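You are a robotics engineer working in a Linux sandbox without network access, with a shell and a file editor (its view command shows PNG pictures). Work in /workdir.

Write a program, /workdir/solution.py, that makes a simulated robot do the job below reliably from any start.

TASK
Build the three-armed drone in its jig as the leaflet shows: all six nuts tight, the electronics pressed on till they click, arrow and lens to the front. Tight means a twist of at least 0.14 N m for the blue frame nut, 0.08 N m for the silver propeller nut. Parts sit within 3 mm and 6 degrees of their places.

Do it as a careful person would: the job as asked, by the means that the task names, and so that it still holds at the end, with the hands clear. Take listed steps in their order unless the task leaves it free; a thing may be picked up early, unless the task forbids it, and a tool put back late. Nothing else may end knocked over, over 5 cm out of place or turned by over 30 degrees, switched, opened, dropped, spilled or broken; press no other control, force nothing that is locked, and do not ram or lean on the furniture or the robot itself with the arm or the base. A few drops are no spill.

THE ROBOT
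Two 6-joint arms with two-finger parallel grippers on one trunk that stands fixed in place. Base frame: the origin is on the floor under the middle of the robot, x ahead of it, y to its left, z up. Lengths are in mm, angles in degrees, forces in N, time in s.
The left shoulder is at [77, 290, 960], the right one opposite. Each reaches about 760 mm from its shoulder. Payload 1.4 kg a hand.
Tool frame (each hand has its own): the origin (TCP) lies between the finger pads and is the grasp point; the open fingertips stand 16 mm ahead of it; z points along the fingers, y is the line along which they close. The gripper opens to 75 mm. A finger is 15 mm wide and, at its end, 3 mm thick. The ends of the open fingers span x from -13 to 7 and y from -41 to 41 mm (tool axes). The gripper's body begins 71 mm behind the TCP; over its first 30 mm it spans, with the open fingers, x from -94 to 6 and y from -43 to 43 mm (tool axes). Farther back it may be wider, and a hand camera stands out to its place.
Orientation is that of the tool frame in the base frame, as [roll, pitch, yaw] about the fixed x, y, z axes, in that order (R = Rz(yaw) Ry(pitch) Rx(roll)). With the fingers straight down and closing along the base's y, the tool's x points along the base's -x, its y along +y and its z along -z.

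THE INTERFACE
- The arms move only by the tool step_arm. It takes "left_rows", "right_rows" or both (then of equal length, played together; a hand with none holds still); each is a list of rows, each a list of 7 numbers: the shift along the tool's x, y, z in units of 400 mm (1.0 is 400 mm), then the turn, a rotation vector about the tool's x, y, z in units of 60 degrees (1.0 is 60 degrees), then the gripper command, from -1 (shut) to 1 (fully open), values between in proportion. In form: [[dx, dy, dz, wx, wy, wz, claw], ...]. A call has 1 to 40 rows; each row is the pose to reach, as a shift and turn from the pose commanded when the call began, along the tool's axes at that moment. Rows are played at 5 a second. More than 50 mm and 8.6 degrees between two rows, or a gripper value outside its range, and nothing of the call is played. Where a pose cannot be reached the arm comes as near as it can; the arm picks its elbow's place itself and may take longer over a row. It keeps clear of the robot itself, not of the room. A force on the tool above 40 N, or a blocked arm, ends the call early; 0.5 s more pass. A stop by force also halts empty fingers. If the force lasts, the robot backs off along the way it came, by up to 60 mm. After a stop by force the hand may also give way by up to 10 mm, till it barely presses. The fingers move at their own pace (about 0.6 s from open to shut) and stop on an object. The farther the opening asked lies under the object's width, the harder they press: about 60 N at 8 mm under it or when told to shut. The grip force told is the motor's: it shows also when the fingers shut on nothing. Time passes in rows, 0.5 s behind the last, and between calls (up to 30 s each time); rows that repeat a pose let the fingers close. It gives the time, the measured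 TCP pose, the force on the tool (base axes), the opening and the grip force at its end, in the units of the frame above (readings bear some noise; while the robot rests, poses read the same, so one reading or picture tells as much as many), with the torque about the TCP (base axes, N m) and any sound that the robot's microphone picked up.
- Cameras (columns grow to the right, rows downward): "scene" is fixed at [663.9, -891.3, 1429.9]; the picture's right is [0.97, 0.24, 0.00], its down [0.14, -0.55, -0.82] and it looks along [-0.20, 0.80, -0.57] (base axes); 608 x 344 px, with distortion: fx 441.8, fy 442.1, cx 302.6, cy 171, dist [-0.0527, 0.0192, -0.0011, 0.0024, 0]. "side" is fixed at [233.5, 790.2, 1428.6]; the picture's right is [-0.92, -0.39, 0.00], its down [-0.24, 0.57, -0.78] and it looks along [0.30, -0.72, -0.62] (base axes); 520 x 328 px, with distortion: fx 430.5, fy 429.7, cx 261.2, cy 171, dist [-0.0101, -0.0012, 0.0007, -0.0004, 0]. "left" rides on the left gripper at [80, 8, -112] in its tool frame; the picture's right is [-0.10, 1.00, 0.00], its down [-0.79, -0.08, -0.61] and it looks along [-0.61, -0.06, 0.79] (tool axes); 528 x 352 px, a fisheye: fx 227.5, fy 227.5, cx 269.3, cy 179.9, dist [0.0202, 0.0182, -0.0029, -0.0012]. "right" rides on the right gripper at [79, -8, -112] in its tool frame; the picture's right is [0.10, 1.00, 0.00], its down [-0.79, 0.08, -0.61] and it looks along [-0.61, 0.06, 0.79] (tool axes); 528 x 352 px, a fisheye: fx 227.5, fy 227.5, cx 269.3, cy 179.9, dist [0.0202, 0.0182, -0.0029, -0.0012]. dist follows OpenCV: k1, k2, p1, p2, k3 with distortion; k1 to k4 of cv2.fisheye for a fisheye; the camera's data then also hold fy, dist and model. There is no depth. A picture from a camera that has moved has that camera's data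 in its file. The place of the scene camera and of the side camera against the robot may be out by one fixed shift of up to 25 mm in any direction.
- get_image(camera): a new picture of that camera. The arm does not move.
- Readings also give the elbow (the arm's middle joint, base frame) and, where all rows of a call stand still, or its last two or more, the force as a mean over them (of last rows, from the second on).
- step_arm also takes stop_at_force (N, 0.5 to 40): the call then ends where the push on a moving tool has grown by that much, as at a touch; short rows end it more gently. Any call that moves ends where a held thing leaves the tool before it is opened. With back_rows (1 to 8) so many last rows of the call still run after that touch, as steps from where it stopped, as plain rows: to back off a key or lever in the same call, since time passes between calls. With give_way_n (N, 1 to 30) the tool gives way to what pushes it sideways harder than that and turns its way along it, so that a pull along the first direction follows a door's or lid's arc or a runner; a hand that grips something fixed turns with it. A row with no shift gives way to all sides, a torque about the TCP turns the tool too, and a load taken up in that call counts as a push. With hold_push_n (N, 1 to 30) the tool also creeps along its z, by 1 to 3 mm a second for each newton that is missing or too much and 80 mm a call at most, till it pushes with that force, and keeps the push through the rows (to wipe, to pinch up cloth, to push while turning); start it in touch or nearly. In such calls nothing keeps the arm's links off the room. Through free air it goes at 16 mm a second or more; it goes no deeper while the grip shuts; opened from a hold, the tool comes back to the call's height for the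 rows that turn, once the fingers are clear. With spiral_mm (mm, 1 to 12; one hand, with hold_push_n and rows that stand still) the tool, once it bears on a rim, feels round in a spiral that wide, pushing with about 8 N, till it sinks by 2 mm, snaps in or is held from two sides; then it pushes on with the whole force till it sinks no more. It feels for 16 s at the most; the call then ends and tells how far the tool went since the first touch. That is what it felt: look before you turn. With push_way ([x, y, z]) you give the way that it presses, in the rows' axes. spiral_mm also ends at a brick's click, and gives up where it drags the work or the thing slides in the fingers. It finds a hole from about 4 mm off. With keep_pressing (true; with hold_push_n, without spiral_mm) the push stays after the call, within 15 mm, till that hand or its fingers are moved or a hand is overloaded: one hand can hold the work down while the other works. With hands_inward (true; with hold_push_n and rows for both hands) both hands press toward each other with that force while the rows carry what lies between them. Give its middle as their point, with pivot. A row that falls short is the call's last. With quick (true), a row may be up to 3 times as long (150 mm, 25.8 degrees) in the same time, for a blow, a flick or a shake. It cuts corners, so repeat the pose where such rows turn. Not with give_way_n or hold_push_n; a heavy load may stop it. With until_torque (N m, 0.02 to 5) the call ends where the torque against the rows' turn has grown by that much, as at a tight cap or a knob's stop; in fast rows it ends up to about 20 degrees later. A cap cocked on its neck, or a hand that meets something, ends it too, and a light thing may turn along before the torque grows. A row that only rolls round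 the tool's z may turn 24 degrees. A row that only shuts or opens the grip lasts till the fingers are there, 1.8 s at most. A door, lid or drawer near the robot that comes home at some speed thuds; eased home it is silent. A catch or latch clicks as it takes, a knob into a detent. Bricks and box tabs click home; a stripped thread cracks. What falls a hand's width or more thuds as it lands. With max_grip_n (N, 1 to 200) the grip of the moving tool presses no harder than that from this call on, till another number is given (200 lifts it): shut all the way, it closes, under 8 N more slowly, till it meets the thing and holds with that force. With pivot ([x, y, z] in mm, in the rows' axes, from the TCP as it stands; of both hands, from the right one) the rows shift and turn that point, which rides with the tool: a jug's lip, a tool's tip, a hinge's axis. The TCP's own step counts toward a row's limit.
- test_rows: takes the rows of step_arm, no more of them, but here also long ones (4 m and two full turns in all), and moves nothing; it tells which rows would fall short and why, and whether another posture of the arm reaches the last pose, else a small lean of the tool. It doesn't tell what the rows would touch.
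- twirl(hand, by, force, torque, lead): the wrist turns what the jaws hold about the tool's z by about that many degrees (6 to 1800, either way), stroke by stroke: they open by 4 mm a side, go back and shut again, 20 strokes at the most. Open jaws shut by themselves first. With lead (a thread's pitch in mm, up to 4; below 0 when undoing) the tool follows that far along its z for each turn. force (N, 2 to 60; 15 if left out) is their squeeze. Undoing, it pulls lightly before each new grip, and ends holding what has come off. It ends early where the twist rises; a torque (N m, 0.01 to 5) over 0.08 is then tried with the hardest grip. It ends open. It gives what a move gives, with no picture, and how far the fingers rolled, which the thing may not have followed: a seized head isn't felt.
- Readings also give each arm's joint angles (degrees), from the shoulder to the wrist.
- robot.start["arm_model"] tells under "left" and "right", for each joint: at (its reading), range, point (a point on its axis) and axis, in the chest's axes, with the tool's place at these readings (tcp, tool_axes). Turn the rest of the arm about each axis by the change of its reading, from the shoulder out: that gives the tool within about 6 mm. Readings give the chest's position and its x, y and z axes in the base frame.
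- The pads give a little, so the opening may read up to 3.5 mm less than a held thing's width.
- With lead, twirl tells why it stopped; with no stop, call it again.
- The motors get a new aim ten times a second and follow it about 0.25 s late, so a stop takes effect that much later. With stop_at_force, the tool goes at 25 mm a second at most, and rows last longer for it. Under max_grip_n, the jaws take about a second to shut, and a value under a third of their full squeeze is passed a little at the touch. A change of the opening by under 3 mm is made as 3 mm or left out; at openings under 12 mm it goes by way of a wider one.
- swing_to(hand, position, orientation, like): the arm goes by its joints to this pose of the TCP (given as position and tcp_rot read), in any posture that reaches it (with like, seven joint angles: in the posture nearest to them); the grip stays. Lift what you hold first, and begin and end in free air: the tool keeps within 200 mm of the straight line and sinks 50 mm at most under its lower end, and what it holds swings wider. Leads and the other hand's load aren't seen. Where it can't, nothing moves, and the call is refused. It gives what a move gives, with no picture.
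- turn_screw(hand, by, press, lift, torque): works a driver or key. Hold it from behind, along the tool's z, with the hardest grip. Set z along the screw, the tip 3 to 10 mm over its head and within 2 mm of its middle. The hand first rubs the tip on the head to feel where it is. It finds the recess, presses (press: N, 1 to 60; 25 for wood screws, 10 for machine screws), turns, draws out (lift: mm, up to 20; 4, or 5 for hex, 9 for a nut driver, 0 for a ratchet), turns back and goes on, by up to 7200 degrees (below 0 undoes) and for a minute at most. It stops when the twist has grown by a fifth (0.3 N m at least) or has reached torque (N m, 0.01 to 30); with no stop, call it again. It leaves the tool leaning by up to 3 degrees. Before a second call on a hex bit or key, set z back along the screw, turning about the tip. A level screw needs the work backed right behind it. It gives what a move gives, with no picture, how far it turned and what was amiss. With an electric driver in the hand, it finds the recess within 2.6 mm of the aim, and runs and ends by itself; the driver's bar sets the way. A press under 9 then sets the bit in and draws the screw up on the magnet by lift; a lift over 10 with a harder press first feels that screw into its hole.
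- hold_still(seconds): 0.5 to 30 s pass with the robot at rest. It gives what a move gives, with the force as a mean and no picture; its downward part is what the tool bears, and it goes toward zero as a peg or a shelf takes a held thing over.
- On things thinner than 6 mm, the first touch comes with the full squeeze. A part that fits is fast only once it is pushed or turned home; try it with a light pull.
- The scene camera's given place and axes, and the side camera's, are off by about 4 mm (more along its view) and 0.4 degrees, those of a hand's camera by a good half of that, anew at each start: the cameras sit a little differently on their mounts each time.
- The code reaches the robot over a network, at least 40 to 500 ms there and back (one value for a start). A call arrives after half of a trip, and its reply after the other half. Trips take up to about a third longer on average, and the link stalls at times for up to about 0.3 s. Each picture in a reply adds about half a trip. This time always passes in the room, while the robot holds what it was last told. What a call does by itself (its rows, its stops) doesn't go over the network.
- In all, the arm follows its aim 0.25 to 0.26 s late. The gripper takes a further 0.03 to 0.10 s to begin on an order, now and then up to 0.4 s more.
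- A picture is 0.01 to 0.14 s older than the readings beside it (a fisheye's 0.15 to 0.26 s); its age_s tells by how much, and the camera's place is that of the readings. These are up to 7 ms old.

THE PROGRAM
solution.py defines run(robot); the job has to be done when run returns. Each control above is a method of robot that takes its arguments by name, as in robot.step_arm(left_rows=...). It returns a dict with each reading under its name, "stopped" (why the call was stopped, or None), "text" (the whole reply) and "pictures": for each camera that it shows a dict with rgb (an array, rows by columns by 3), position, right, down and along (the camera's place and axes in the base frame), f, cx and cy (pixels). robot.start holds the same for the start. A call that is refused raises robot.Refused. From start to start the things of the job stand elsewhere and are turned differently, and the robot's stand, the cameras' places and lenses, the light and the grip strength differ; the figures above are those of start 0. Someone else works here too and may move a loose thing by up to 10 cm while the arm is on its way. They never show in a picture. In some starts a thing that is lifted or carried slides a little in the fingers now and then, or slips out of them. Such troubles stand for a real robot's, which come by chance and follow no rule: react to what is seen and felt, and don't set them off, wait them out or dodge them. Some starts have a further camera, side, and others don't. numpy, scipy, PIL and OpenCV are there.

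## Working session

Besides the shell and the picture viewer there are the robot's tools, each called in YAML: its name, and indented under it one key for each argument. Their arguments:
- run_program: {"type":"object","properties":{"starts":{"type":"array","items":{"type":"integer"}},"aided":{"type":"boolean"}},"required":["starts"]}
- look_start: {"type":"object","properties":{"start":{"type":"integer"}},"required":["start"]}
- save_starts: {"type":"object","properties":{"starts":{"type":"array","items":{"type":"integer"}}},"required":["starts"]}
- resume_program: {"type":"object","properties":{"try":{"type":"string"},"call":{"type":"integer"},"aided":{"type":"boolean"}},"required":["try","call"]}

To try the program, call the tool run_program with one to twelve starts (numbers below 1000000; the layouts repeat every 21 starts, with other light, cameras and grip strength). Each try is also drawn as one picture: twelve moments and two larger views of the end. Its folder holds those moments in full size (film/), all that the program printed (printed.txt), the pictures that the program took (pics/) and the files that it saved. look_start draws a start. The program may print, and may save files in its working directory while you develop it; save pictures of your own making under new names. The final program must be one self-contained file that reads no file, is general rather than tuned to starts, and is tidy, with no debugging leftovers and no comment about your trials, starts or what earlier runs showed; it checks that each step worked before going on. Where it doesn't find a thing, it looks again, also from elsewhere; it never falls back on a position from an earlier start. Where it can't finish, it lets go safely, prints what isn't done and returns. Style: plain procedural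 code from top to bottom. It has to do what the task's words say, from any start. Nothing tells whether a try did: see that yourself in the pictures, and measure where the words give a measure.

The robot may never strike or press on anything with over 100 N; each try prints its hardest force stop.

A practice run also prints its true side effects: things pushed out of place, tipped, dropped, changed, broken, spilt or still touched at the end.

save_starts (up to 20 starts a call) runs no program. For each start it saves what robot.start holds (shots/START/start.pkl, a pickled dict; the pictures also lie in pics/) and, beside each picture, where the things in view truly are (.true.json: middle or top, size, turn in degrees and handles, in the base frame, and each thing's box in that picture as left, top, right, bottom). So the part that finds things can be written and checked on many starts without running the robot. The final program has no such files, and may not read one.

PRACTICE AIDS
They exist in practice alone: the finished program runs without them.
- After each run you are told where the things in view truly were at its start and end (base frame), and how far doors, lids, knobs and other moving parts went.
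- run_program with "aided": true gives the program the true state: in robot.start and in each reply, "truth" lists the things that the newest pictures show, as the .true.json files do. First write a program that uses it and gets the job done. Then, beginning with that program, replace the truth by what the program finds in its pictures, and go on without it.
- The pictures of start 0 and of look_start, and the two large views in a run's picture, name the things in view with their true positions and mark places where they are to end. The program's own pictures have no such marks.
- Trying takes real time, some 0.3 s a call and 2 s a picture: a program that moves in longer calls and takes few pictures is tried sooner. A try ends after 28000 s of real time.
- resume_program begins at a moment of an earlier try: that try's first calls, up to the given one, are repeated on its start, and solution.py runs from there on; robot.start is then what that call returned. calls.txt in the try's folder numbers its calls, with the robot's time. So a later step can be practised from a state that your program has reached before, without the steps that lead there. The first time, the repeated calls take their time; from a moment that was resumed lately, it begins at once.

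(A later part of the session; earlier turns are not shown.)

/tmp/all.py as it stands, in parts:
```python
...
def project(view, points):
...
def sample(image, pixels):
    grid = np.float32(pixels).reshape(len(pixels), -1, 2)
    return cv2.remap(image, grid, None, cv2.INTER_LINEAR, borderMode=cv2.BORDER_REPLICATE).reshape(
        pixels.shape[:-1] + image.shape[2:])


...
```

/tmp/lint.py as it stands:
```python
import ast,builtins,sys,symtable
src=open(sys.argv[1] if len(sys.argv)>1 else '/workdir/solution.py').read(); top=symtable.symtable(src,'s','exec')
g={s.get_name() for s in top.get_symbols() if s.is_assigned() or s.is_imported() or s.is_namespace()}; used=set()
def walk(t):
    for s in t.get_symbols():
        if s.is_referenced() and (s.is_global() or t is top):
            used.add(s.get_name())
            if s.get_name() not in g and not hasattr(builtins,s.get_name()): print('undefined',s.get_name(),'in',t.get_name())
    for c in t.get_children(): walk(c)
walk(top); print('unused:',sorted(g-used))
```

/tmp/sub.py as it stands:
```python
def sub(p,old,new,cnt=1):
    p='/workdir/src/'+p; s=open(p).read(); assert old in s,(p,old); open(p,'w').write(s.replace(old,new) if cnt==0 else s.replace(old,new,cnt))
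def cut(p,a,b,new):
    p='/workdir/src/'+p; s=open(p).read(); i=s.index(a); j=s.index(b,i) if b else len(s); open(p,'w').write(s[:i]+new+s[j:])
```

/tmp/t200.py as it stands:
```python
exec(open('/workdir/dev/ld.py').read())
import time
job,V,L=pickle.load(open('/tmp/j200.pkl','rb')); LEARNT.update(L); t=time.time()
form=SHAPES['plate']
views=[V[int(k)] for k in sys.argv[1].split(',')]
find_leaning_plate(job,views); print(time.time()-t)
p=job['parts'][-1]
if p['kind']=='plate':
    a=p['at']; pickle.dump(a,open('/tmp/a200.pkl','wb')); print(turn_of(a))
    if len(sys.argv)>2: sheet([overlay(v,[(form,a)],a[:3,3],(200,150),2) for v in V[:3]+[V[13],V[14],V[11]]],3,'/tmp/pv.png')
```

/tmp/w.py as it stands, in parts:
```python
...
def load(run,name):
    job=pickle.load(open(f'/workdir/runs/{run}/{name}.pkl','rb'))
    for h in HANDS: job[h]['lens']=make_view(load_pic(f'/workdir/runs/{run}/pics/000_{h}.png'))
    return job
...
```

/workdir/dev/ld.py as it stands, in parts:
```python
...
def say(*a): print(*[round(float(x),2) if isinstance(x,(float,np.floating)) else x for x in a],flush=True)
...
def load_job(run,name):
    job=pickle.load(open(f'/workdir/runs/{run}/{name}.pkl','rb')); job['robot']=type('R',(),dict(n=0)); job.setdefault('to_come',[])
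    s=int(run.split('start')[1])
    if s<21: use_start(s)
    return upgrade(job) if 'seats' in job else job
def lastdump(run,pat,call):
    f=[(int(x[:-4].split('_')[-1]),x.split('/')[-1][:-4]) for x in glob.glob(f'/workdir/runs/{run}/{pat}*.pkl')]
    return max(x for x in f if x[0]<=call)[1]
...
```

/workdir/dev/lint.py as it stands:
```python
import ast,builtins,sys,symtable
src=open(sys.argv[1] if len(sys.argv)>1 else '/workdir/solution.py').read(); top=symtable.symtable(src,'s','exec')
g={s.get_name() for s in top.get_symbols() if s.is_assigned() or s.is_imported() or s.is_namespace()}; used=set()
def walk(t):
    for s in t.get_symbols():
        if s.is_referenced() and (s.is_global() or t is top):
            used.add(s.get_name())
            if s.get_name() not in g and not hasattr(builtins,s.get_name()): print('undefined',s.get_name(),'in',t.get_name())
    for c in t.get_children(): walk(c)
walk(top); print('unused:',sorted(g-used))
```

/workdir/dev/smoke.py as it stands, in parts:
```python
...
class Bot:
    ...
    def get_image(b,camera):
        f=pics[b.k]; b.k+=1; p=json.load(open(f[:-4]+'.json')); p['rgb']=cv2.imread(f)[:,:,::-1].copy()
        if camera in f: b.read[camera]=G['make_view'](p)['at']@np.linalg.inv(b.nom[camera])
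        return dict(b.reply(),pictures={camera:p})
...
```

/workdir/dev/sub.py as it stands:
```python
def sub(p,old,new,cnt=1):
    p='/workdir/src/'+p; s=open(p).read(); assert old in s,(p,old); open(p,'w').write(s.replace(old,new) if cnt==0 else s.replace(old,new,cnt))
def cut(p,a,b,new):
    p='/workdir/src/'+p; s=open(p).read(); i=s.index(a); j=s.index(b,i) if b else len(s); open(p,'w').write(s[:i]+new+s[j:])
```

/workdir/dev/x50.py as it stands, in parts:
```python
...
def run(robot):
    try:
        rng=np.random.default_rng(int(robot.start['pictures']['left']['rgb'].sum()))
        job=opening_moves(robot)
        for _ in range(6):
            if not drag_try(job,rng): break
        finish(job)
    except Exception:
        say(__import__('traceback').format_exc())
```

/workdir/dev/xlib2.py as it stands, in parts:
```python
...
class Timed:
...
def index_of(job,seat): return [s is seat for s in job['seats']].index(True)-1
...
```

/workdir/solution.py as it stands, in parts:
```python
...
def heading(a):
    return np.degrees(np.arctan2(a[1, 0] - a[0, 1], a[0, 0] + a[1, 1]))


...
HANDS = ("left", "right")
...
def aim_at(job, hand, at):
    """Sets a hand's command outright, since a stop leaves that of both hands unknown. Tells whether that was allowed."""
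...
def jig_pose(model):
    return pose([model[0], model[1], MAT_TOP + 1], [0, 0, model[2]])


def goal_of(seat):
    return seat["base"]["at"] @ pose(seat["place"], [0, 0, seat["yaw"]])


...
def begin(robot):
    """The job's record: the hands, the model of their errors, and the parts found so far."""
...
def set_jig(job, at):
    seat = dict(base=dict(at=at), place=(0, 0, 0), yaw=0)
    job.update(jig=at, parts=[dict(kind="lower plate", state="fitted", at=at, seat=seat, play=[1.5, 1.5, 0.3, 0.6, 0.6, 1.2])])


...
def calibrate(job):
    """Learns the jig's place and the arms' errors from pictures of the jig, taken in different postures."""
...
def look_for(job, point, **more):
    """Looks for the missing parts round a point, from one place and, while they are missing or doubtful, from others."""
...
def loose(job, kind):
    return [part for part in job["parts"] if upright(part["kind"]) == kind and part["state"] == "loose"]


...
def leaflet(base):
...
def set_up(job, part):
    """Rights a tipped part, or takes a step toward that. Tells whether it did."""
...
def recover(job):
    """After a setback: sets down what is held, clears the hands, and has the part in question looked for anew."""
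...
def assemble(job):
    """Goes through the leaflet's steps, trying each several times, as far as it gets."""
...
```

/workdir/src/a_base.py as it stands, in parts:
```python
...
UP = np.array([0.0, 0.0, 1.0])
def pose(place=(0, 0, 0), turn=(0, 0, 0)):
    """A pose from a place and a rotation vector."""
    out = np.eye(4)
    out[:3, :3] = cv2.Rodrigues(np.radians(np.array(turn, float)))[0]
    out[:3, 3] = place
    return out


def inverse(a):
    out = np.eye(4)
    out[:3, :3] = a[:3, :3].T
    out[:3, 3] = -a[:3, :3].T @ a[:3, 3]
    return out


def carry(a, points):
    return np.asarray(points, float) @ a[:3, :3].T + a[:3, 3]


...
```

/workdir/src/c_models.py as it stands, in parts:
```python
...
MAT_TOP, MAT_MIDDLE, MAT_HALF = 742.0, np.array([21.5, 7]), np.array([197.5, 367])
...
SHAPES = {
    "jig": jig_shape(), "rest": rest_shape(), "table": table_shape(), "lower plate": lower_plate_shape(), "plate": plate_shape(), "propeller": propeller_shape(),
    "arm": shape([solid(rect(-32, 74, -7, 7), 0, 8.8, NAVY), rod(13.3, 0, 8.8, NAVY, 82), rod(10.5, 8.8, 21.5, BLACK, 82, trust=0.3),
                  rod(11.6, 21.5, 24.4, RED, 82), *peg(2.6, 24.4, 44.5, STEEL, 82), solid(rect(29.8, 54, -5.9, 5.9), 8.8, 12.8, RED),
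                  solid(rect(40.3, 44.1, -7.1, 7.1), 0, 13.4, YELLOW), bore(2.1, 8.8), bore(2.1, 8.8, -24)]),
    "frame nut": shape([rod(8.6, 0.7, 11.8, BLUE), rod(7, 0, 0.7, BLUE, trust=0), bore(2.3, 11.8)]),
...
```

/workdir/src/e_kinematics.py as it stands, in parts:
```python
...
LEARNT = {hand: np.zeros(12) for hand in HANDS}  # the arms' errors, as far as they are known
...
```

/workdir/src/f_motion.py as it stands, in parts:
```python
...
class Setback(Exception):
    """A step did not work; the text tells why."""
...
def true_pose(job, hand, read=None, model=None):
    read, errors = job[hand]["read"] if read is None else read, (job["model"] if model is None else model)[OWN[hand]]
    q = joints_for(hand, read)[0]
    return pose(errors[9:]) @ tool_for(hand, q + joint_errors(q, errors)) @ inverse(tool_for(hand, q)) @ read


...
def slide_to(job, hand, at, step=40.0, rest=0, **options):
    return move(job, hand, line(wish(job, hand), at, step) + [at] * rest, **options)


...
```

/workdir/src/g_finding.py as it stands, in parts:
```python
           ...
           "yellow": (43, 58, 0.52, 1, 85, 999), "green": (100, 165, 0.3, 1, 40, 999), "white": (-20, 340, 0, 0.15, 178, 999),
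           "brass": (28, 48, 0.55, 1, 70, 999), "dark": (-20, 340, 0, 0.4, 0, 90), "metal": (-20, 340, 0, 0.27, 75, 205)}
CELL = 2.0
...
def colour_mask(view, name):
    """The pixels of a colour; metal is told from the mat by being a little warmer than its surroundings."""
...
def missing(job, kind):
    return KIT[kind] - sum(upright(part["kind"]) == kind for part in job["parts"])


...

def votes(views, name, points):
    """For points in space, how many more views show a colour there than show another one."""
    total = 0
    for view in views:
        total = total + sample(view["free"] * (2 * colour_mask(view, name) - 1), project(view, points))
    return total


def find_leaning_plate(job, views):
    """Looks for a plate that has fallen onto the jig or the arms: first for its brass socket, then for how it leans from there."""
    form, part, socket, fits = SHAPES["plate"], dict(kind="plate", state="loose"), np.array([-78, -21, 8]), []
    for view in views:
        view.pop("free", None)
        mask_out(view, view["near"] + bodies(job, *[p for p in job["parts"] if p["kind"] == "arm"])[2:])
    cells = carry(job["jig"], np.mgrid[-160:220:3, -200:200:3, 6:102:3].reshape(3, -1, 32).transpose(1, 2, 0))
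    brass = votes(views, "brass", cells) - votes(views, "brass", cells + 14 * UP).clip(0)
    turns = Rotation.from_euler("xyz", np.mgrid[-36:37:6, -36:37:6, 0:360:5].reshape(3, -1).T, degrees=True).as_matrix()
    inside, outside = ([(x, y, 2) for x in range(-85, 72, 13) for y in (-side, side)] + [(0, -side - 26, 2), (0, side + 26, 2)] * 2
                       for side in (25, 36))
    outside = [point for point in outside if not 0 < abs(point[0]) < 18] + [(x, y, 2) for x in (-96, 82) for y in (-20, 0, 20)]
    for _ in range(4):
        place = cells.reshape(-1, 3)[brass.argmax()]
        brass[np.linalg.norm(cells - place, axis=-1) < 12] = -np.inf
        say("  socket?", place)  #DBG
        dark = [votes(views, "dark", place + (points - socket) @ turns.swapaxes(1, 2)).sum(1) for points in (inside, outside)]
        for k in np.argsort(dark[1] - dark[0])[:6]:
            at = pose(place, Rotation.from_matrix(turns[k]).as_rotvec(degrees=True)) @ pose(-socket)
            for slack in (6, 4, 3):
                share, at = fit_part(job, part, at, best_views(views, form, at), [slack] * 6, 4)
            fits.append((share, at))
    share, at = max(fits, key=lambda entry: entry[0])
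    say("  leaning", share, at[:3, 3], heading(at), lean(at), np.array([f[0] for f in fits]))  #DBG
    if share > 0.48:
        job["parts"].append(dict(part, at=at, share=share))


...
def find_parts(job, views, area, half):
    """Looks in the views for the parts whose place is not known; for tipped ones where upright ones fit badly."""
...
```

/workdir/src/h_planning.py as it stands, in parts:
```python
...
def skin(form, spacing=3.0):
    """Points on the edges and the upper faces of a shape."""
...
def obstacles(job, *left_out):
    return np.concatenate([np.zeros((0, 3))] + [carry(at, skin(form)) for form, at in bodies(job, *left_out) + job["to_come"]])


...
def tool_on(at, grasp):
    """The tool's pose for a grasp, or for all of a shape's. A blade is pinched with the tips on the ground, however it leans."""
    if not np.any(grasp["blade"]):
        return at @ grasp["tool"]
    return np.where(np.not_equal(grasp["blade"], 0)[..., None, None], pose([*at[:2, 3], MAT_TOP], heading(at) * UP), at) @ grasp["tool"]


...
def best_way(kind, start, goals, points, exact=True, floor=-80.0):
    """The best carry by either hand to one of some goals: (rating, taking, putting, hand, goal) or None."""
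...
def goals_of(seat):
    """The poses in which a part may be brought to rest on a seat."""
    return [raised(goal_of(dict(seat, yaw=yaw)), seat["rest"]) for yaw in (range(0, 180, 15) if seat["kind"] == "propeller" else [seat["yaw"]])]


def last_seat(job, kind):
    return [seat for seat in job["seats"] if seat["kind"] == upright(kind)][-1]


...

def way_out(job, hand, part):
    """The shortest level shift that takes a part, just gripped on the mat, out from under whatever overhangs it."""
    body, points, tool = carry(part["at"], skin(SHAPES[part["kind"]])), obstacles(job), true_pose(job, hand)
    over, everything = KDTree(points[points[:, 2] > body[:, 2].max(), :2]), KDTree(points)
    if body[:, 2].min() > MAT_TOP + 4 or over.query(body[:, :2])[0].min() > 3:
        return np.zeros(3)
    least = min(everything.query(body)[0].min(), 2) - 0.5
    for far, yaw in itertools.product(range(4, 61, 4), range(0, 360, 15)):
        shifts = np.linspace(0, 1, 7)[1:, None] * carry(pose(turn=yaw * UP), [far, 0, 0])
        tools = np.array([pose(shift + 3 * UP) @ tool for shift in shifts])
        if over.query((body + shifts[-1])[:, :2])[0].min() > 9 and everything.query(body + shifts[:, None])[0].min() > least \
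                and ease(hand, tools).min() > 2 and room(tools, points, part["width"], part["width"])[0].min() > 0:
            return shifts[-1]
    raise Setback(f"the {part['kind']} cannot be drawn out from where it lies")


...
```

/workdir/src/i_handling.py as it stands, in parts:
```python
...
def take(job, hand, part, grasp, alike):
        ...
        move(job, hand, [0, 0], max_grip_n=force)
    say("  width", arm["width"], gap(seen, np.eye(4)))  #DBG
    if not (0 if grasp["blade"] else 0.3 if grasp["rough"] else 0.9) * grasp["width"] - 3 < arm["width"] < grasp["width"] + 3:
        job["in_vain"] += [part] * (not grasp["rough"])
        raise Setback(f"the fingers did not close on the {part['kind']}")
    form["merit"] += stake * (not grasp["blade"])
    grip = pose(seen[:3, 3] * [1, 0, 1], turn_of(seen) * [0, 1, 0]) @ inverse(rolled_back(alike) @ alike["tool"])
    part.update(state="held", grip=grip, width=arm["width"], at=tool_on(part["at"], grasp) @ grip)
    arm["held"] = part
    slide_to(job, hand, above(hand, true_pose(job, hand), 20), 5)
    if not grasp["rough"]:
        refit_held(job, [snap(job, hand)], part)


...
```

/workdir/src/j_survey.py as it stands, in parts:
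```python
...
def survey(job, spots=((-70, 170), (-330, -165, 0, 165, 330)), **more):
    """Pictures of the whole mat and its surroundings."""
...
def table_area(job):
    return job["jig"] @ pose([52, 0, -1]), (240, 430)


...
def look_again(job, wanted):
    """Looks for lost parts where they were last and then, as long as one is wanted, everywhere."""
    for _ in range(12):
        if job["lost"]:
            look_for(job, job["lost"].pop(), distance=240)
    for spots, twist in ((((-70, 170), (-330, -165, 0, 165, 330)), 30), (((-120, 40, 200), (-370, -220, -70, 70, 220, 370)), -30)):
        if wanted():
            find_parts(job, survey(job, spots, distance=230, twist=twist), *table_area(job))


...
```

```bash
cd /workdir && cat > /tmp/e5.py <<'E'
exec(open('/workdir/dev/sub.py').read())
sub('g_finding.py','''"brass": (28, 48, 0.55, 1, 70, 999)''','''"brass": (27, 45, 0.55, 1, 70, 999)''',1)
sub('g_finding.py','''def votes(views, name, points):
    """For points in space, how many more views show a colour there than show another one."""
    total = 0
    for view in views:
        total = total + sample(view["free"] * (2 * colour_mask(view, name) - 1), project(view, points))
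    return total
''','''def votes(views, name, points, against):
    """For points in space, how many views show a colour there, less a share of those that show another one."""
    return sum(sample(view["free"] * ((1 + against) * colour_mask(view, name) - against), project(view, points)) for view in views)
''',1)
sub('g_finding.py','''np.mgrid[-160:220:3, -200:200:3, 6:102:3]''','''np.mgrid[-160:240:3, -300:440:3, 6:102:3]''',1)
sub('g_finding.py','''    brass = votes(views, "brass", cells) - votes(views, "brass", cells + 14 * UP).clip(0)
''','''    brass = votes(views, "brass", cells, 0.15)
''',1)
sub('g_finding.py','''    for _ in range(4):
        place''','''    for _ in range(6):
        place''',1)
sub('g_finding.py','''@ turns.swapaxes(1, 2)).sum(1)''','''@ turns.swapaxes(1, 2), 1).sum(1)''',1)
sub('g_finding.py','''dark[0])[:6]:''','''dark[0])[:4]:''',1)
sub('g_finding.py','''axis=-1) < 12] = -np.inf''','''axis=-1) < 16] = -np.inf''',1)
sub('g_finding.py','''has fallen onto the jig or the arms: first for its brass socket, then for how it leans from there.''','''has fallen onto something: first for its brass socket, then for how it leans from there.''',1)
sub('j_survey.py','''            find_parts(job, survey(job, spots, distance=230, twist=twist), *table_area(job))
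''','''            views = survey(job, spots, distance=230, twist=twist)
            find_parts(job, views, *table_area(job))
            if missing(job, "plate"):
                find_leaning_plate(job, views)
''',1)
sub('h_planning.py','''def way_out(job, hand, part):''','''def way_out(job, hand, part, tool):''',1)
sub('h_planning.py','''    body, points, tool = carry(part["at"], skin(SHAPES[part["kind"]])), obstacles(job), true_pose(job, hand)
''','''    body, points = carry(part["at"], skin(SHAPES[part["kind"]])), obstacles(job)
''',1)
sub('h_planning.py','''    raise Setback(f"the {part['kind']} cannot be drawn out from where it lies")
''','''    return np.zeros(3)
''',1)
sub('i_handling.py','''    arm["held"] = part
    slide_to(''','''    arm["held"], shift = part, way_out(job, hand, part, tool_on(part["at"] @ inverse(grip), dict(tool=np.eye(4), blade=0)))
    if shift.any():
        say("  DRAW OUT", shift)  #DBG
        part["at"] = pose(shift) @ part["at"]
        slide_to(job, hand, pose(shift + 3 * UP) @ true_pose(job, hand), 4, 2)
    slide_to(''',1)
sub('i_handling.py','''tool_on(part["at"] @ inverse(grip), dict(tool=np.eye(4), blade=0))''','''part["at"] @ inverse(grip)''',1)
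E
python /tmp/e5.py
cat > /tmp/t204.py <<'E'
exec(open('/workdir/dev/ld.py').read())
import time
job=load_job('055_start164',lastdump('055_start164','seat8',9999))
part=[p for p in job['parts'] if p['kind']=='controller'][0]; seat=last_seat(job,'controller')
job['parts']=[p for p in job['parts'] if p['state']!='loose']+[part]
print(SHAPES['jig']['a'].min(0), [p['kind'] for p in job['parts']])
for x,y in ((-97,-2),(-103,10),(-130,0)):
    part.update(state='loose',at=job['jig']@pose([x,y,-1],[0,0,92])); t=time.time()
    w=best_way('controller',part['at'],[part['at']],obstacles(job,part),False)
    if w:
        part.update(state='held',width=34.0)
        print(x,y,w[0],w[1]['name'],w[3],way_out(job,w[3],part,tool_on(part['at'],w[1])),time.time()-t)
    else: print(x,y,None)
job,V,L=pickle.load(open('/tmp/j200.pkl','rb')); LEARNT.update(L); t=time.time()
part=dict(kind='plate',state='loose',at=pickle.load(open('/tmp/true200.pkl','rb')),share=0.64); job['parts'].append(part); seat=job['seats'][4]
w=best_way('plate',part['at'],goals_of(seat),obstacles(job,part)); print('plate',w and (w[0],w[1]['name'],w[2]['name'],w[3]),time.time()-t)
if w:
    part.update(state='held',width=60.0); print(way_out(job,w[3],part,tool_on(part['at'],w[1]))); 
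    part['at']=pose([400,200,MAT_TOP+200]); print(way_out(job,w[3],part,tool_on(part['at'],w[1])))
E
(timeout 100 python /tmp/t204.py > /tmp/t204.txt 2>&1 ) &  (timeout 100 python /tmp/t200.py 3,4,5,6,7,8,9,10,11,12; timeout 100 python /tmp/t200.py 12,13,14,15,16,17,18,19,20,21); wait; cat /tmp/t204.txt
```

```text
[ -64.2 -135.2   -0.5] ['lower plate', 'arm', 'arm', 'battery', 'frame nut', 'frame nut', 'frame nut', 'arm', 'plate', 'controller']
-97 -2 -9.097248311204144 (5, 270, 37, 7.5) right [-19.32   5.18   0.  ] 0.8145039081573486
-103 10 -0.14482306092748098 (0, 270, 50, 7.5) left [-13.86   8.     0.  ] 0.2672264575958252
-130 0 5.4 (0, 270, 10, 7.5) left [0. 0. 0.] 0.09665417671203613
plate (np.float64(2.4870381866202727), (1, 0, 31, 7.5), (1, 0, 31, 7.5), 'left') 0.2703218460083008
[0. 0. 0.]
[0. 0. 0.]
Traceback (most recent call last):
  File "/tmp/t200.py", line 6, in <module>
    find_leaning_plate(job,views); print(time.time()-t)
    ~~~~~~~~~~~~~~~~~~^^^^^^^^^^^
  File "/workdir/src/g_finding.py", line 187, in find_leaning_plate
    brass = votes(views, "brass", cells, 0.15)
  File "/workdir/src/g_finding.py", line 177, in votes
    return sum(sample(view["free"] * ((1 + against) * colour_mask(view, name) - against), project(view, points)) for view in views)
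  File "/workdir/src/g_finding.py", line 177, in <genexpr>
    return sum(sample(view["free"] * ((1 + against) * colour_mask(view, name) - against), project(view, points)) for view in views)
               ~~~~~~^^^^^^^^^^^^^^^^^^^^^^^^^^^^^^^^^^^^^^^^^^^^^^^^^^^^^^^^^^^^^^^^^^^^^^^^^^^^^^^^^^^^^^^^^^^
  File "/workdir/src/d_vision.py", line 92, in sample
    return cv2.remap(image, grid, None, cv2.INTER_LINEAR, borderMode=cv2.BORDER_REPLICATE).reshape(
           ~~~~~~~~~^^^^^^^^^^^^^^^^^^^^^^^^^^^^^^^^^^^^^^^^^^^^^^^^^^^^^^^^^^^^^^^^^^^^^^
cv2.error: OpenCV(4.12.0) /io/opencv/modules/imgproc/src/imgwarp.cpp:1713: error: (-215:Assertion failed) dst.cols < SHRT_MAX && dst.rows < SHRT_MAX && src.cols < SHRT_MAX && src.rows < SHRT_MAX in function 'remap'

Traceback (most recent call last):
  File "/tmp/t200.py", line 6, in <module>
    find_leaning_plate(job,views); print(time.time()-t)
    ~~~~~~~~~~~~~~~~~~^^^^^^^^^^^
  File "/workdir/src/g_finding.py", line 187, in find_leaning_plate
    brass = votes(views, "brass", cells, 0.15)
  File "/workdir/src/g_finding.py", line 177, in votes
    return sum(sample(view["free"] * ((1 + against) * colour_mask(view, name) - against), project(view, points)) for view in views)
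  File "/workdir/src/g_finding.py", line 177, in <genexpr>
    return sum(sample(view["free"] * ((1 + against) * colour_mask(view, name) - against), project(view, points)) for view in views)
               ~~~~~~^^^^^^^^^^^^^^^^^^^^^^^^^^^^^^^^^^^^^^^^^^^^^^^^^^^^^^^^^^^^^^^^^^^^^^^^^^^^^^^^^^^^^^^^^^^
  File "/workdir/src/d_vision.py", line 92, in sample
    return cv2.remap(image, grid, None, cv2.INTER_LINEAR, borderMode=cv2.BORDER_REPLICATE).reshape(
           ~~~~~~~~~^^^^^^^^^^^^^^^^^^^^^^^^^^^^^^^^^^^^^^^^^^^^^^^^^^^^^^^^^^^^^^^^^^^^^^
cv2.error: OpenCV(4.12.0) /io/opencv/modules/imgproc/src/imgwarp.cpp:1713: error: (-215:Assertion failed) dst.cols < SHRT_MAX && dst.rows < SHRT_MAX && src.cols < SHRT_MAX && src.rows < SHRT_MAX in function 'remap'
```

```bash
cd /workdir && cat > /tmp/e6.py <<'E'
exec(open('/workdir/dev/sub.py').read())
sub('g_finding.py','''np.mgrid[-160:240:3, -300:440:3, 6:102:3].reshape(3, -1, 32).transpose(1, 2, 0))''','''np.stack(np.mgrid[-160:240:3, -300:440:3, 6:102:3], -1))''',1)
E
python /tmp/e6.py; (timeout 100 /usr/bin/time -f "%M KB" python /tmp/t200.py 3,4,5,6,7,8,9,10,11,12 > /tmp/o1.txt 2>&1) &  timeout 100 python /tmp/t200.py 12,13,14,15,16,17,18,19,20,21; wait; cat /tmp/o1.txt; cat dev/x56.py; cat mk.sh
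```

```text
  socket? [583.04 -22.72 785.  ]
  socket? [649.    49.32 749.  ]
  socket? [454.01  28.2  815.  ]
  socket? [367.04 -25.85 752.  ]
  socket? [586.05 -40.72 779.  ]
  socket? [642.99  61.32 758.  ]
  leaning 0.66 [523.1   38.62 775.31] -0.76 24.4 [0.15 0.17 0.18 0.16 0.14 0.14 0.15 0.16 0.25 0.32 0.66 0.23 0.08 0.08 0.1  0.07 0.14 0.15 0.15 0.15 0.13 0.14 0.14 0.13]
10.502146244049072
[-8.96 22.7  -0.74]
timeout: failed to run command ‘/usr/bin/time’: No such file or directory

class Enough(Exception): pass
_fill=fill
def run(robot):
    global fill
    try:
        job=take_up_auto(robot,'055')
        k=next(i for i,s in enumerate(job['seats'][1:]) if not s['done'])
        for s in job['seats']: s['tries']=0; s['no_click']=0
        job.update(gone=[],popped=False,rolls=0,rolls_due=0,roll_axis=UP)
        def fill(job,seat):
            if index_of(job,seat)>k: raise Enough()
            _fill(job,seat)
        try: assemble(job)
        except Enough: say('ENOUGH')
        stand_clear(job)
    except Exception:
        say(__import__('traceback').format_exc())
#!/bin/bash
cd /workdir; cat src/*.py dev/xlib2.py "$@" > solution.py
```

```bash
cd /workdir && sed -i 's/dark\[0\])\[:4\]:/dark[0])[:6]:/' src/g_finding.py && cat > dev/x59.py <<'E'

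class Enough(Exception): pass
_fill=fill
def run(robot):
    global fill
    late=robot.start['t']>300
    robot=Timed(robot)
    try:
        a=robot.get_image(camera='left'); b=robot.get_image(camera='right')
        class R: start=dict(b,pictures=dict(left=a['pictures']['left'],right=b['pictures']['right'])); Refused=robot.Refused
        job=begin(R); job['robot']=robot
        for h in HANDS: aim_at(job,h,job[h]['read'])
        x,y=(476,-26) if late else (526,75)
        job['model'][:3]=x,y,0; job['doubt'][:3,:3]=np.diag([1,1,0.5])**2; set_jig(job,jig_pose(job['model']))
        views=calibrate(job); job['seats']=leaflet(job['parts'][0])
        if late:
            for seat in job['seats'][1:4]:
                seat['base']=job['parts'][0]; part=dict(kind='arm',state='fitted',seat=seat,play=seat['play'],at=goal_of(seat),share=0.8); seat.update(part=part,done=True); job['parts'].append(part)
            job['seats'][4]['tries']=13
            def fill(job,seat):
                if index_of(job,seat)>3: raise Enough()
                _fill(job,seat)
            try: assemble(job)
            except Enough: say('ENOUGH')
        else:
            find_parts(job,views+survey(job,((170,),(-165,0))),*table_area(job))
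            for _ in range(4):
                tipped=[p for p in job['parts'] if p['kind'].startswith('propeller,')]
                say('PROPS',[(p['kind'],p['at'][:3,3].round(),round(heading(p['at']))) for p in loose(job,'propeller')])
                if not tipped: break
                try: say('SET UP',set_up(job,tipped[0]))
                except Setback as e: say('SETBACK',e); recover(job)
                look_for(job,job['lost'].pop(),distance=240)
    except Exception:
        say(__import__('traceback').format_exc())
E
python dev/final.py && python dev/lint.py && cp solution.py /tmp/final_candidate.py && ./mk.sh dev/x59.py && python -c "import ast;ast.parse(open('solution.py').read())" && grep -n -A22 "class Timed" dev/xlib2.py | cut -c1-200; grep -n -A3 "def index_of" dev/xlib2.py
```

```text
2523 lines
unused: ['run']
20:class Timed:
21-    def __init__(s,r): s.r=r; s.t={}; s.start=s.last=r.start; s.Refused=r.Refused; s.t0=time.time(); s.truth=r.start.get('truth'); s.n=0; s.pics=0
22-    def __getattr__(s,n):
23-        def f(**k):
24-            t=time.time(); r=getattr(s.r,n)(**k); s.n+=1; e=s.t.setdefault(n,[0,0]); e[0]+=1; e[1]+=time.time()-t
25-            if 't' in r: s.last=r
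26-            s.truth=r.get('truth') or s.truth
27-            if n=='get_image': s.pics+=1
28-            else:
29-                l=[x for x in r['text'].split('\n') if x and not x.startswith(('left_','right_','left joints allow','right joints allow','chest','t:','truth'))]
30-                if l: say('HEARD',s.n,r.get('t'),l)
31-            return r
32-        return f
33-    def report(s): say('TIME',time.time()-s.t0,'cpu',time.process_time(),'sim',s.last.get('t'),{k:(a,round(b)) for k,(a,b) in s.t.items()})
34-def truth(job,near,name=''):
35-    T=[t for t in getattr(job['robot'],'truth',None) or [] if name in t['name']]
36-    if T: t=min(T,key=lambda t:np.linalg.norm(np.array(t['centre'])-near)); say('   TRUTH',t['name'],carry(inverse(job['jig']),t['centre']),t.get('size'),wrap(t.get('yaw',0)-heading(job['jig'])),{k
37-def resume(robot,path,n):
38-    """job from a dump, brought to the state after call n"""
39-    robot=Timed(robot); job=restore(robot,path); robot.n=n; take_readings(job,robot.start); return robot,job
40-def tr(job,near,name=''):
41-    job['robot'].get_image(camera='left' if near[1]>0 else 'right'); truth(job,near,name)
42-def index_of(job,seat): return [s is seat for s in job['seats']].index(True)-1
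42:def index_of(job,seat): return [s is seat for s in job['seats']].index(True)-1
43-def upgrade(job):
44-    """a dump of an older version"""
45-    if 'built' in job:
```

resume_program:
  try: "058_start206"
  call: 57
  aided: true

```text
start 206: the program ran to its end; ended at 121 s after 2 calls; force stops 0; side effects: none; picture: runs/059_start206/film.png
truly, at the start (base frame, mm): motor arm middle [375.0, -192.0, 764.0], turned -97.0 degrees; orange propeller middle [736.0, -125.0, 746.0], turned 179.0 degrees; motor arm middle [444.0, -150.0, 764.0], turned -85.0 degrees; orange propeller middle [619.0, -250.0, 746.0], turned -121.0 degrees; motor arm middle [541.0, -218.0, 764.0], turned -96.0 degrees; orange propeller middle [747.0, -12.0, 746.0], turned 68.0 degrees; upper frame plate middle [498.0, 390.0, 765.0], turned 133.0 degrees; blue frame nut middle [386.0, 240.0, 748.0], turned -110.0 degrees; blue frame nut middle [475.0, 182.0, 748.0], turned -77.0 degrees; blue frame nut middle [457.0, 227.0, 748.0], turned -169.0 degrees; silver propeller nut middle [587.0, -17.0, 751.0], turned -65.0 degrees; silver propeller nut middle [511.0, -89.0, 751.0], turned -83.0 degrees; silver propeller nut middle [644.0, 9.0, 751.0], turned -55.0 degrees; flight controller middle [594.0, -86.0, 749.0], turned -170.0 degrees; flight battery middle [646.0, 290.0, 751.0], turned -120.0 degrees; nose camera middle [384.0, 74.0, 752.0], turned 117.0 degrees
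truly, at the end (base frame, mm): motor arm middle [375.0, -192.0, 764.0], turned -97.0 degrees; orange propeller middle [736.0, -125.0, 746.0], turned 179.0 degrees; motor arm middle [444.0, -150.0, 764.0], turned -85.0 degrees; orange propeller middle [619.0, -250.0, 746.0], turned -121.0 degrees; motor arm middle [541.0, -218.0, 764.0], turned -96.0 degrees; orange propeller middle [720.0, -21.0, 749.0], turned 81.0 degrees; upper frame plate middle [498.0, 390.0, 765.0], turned 133.0 degrees; blue frame nut middle [386.0, 240.0, 748.0], turned -110.0 degrees; blue frame nut middle [475.0, 182.0, 748.0], turned -77.0 degrees; blue frame nut middle [457.0, 227.0, 748.0], turned -169.0 degrees; silver propeller nut middle [587.0, -17.0, 751.0], turned -65.0 degrees; silver propeller nut middle [511.0, -89.0, 751.0], turned -83.0 degrees; silver propeller nut middle [644.0, 9.0, 751.0], turned -55.0 degrees; flight controller middle [594.0, -86.0, 749.0], turned -170.0 degrees; flight battery middle [646.0, 290.0, 751.0], turned -120.0 degrees; nose camera middle [384.0, 74.0, 752.0], turned 117.0 degrees
```

```bash
cd /workdir; d=$(ls -d runs/*start206 | tail -1); echo $d; grep -v "sight\|     no\|HEARD\|back " $d/log.txt | cut -c1-170 | tail -50
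```

```text
runs/059_start206
  File "solution.py", line 2613, in run
    job=begin(R); job['robot']=robot
  File "solution.py", line 2059, in begin
    job[hand].update(aim=job[hand]["read"], opening=75.0, held=None, mount=find_mount(job, hand, picture), lens=make_view(picture))
                         ~~~~~~~~~^^^^^^^^
KeyError: 'read'
```

```bash
cd /workdir && sed -i "s/class R: start=dict(b,pictures=/class R: start=dict({**robot.start,**robot.hold_still(seconds=0.5),**a,**b},pictures=/" dev/x59.py && ./mk.sh dev/x59.py
```

```text
(no output)
```

resume_program:
  try: "058_start206"
  call: 57
  aided: true

```text
start 206: the program ran to its end; ended at 219 s after 40 calls; force stops 0; side effects: none; picture: runs/060_start206/film.png
truly, at the start (base frame, mm): motor arm middle [375.0, -192.0, 764.0], turned -97.0 degrees; orange propeller middle [736.0, -125.0, 746.0], turned 179.0 degrees; motor arm middle [444.0, -150.0, 764.0], turned -85.0 degrees; orange propeller middle [619.0, -250.0, 746.0], turned -121.0 degrees; motor arm middle [541.0, -218.0, 764.0], turned -96.0 degrees; orange propeller middle [747.0, -12.0, 746.0], turned 68.0 degrees; upper frame plate middle [498.0, 390.0, 765.0], turned 133.0 degrees; blue frame nut middle [386.0, 240.0, 748.0], turned -110.0 degrees; blue frame nut middle [475.0, 182.0, 748.0], turned -77.0 degrees; blue frame nut middle [457.0, 227.0, 748.0], turned -169.0 degrees; silver propeller nut middle [587.0, -17.0, 751.0], turned -65.0 degrees; silver propeller nut middle [511.0, -89.0, 751.0], turned -83.0 degrees; silver propeller nut middle [644.0, 9.0, 751.0], turned -55.0 degrees; flight controller middle [594.0, -86.0, 749.0], turned -170.0 degrees; flight battery middle [646.0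, 290.0, 751.0], turned -120.0 degrees; nose camera middle [384.0, 74.0, 752.0], turned 117.0 degrees
truly, at the end (base frame, mm): motor arm middle [375.0, -192.0, 764.0], turned -97.0 degrees; orange propeller middle [736.0, -125.0, 746.0], turned 179.0 degrees; motor arm middle [444.0, -150.0, 764.0], turned -85.0 degrees; orange propeller middle [619.0, -250.0, 746.0], turned -121.0 degrees; motor arm middle [541.0, -218.0, 764.0], turned -96.0 degrees; orange propeller middle [712.0, -21.0, 746.0], turned 45.0 degrees; upper frame plate middle [498.0, 390.0, 765.0], turned 133.0 degrees; blue frame nut middle [386.0, 240.0, 748.0], turned -110.0 degrees; blue frame nut middle [475.0, 182.0, 748.0], turned -77.0 degrees; blue frame nut middle [457.0, 227.0, 748.0], turned -169.0 degrees; silver propeller nut middle [587.0, -17.0, 751.0], turned -65.0 degrees; silver propeller nut middle [511.0, -89.0, 751.0], turned -83.0 degrees; silver propeller nut middle [644.0, 9.0, 751.0], turned -55.0 degrees; flight controller middle [594.0, -86.0, 749.0], turned -170.0 degrees; flight battery middle [646.0, 290.0, 751.0], turned -120.0 degrees; nose camera middle [384.0, 74.0, 752.0], turned 117.0 degrees
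```

```bash
cd /workdir; d=$(ls -d runs/*start206 | tail -1); echo $d; grep -v "sight\|     no\|HEARD\|back " $d/log.txt | cut -c1-190 | tail -50
```

```text
runs/060_start206
  found arm 0.53 0.86 [ 442.35 -119.85  741.57] -85.33 0.65
  found arm 0.55 0.83 [ 380.15 -161.89  741.68] -97.27 0.72
  found arm 0.48 0.85 [ 545.17 -188.25  742.19] -95.95 0.48
  found plate 0.62 0.5 [495.4  399.85 742.3 ] -154.27 3.36
  found propeller 0.78 0.99 [ 735.99 -125.72  742.27] -1.27 0.37
  found propeller 0.64 0.85 [ 619.33 -249.95  741.8 ] 59.61 0.28
  found propeller, tipped by (90, 0, 0) 0.37 0.91 [719.89 -21.53 741.78] -99.48 0.55
  found battery 0.78 0.78 [647.99 291.6  742.17] 150.58 0.38
  found controller 0.74 0.91 [594.79 -86.22 741.39] -79.79 0.92
  found camera 0.78 0.87 [380.35  72.17 742.2 ] -153.93 0.5
  found frame nut 0.93 0.89 [476.15 182.59 742.05] 0.67 0.14
  found frame nut 0.91 0.83 [386.18 240.28 742.18] -0.44 0.2
  found frame nut 0.91 0.79 [457.84 227.26 742.2 ] -1.42 0.39
  found receiver 0.87 0.84 [375.51 -21.48 742.06] 165.02 0.35
  found antenna 0.8 0.98 [561.78 260.11 742.2 ] -1.82 0.31
  found GPS, tipped by (0, 180, 0) 0.67 0.55 [726.48 419.34 742.25] 14.8 0.06
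  found propeller nut 0.68 0.95 [511.52 -89.03 742.07] 0.98 0.03
  found propeller nut 0.61 0.95 [587.73 -16.81 741.98] -0.02 0.05
  found propeller nut 0.54 0.92 [645.41   9.7  742.15] -1.78 0.01
PROPS [('propeller', array([ 736., -126.,  742.]), -1), ('propeller', array([ 619., -250.,  742.]), 60), ('propeller, tipped by (90, 0, 0)', array([720., -22., 742.]), -99)]
COMB propeller, tipped by (90, 0, 0) right [41.37 15.04  2.4 ] 49.0
  comb down [ 0.32 -0.14 -0.87 -0.24 -0.25  0.03] [-2.64 -1.15 -0.33 -1.32 -0.17 -1.6 ]
  combed [ 5.26 -8.45 -2.46 -0.46 -0.41 -1.16] [ 1.  -0.7  0.6]
SET UP True
  found propeller 0.78 0.97 [713.05 -21.02 742.16] 45.15 1.31
PROPS [('propeller', array([ 736., -126.,  742.]), -1), ('propeller', array([ 619., -250.,  742.]), 60), ('propeller', array([713., -21., 742.]), 45)]
```

```bash
cd /workdir && python dev/final.py; python dev/lint.py; python dev/smoke.py 039_start0 130 2>&1 | tail -5; wc -l solution.py; diff solution.py /tmp/final_candidate.py && echo same
```

```text
2523 lines
unused: ['run']
Setback: the arm is not where it was.
smoke ok
2523 solution.py
same
```

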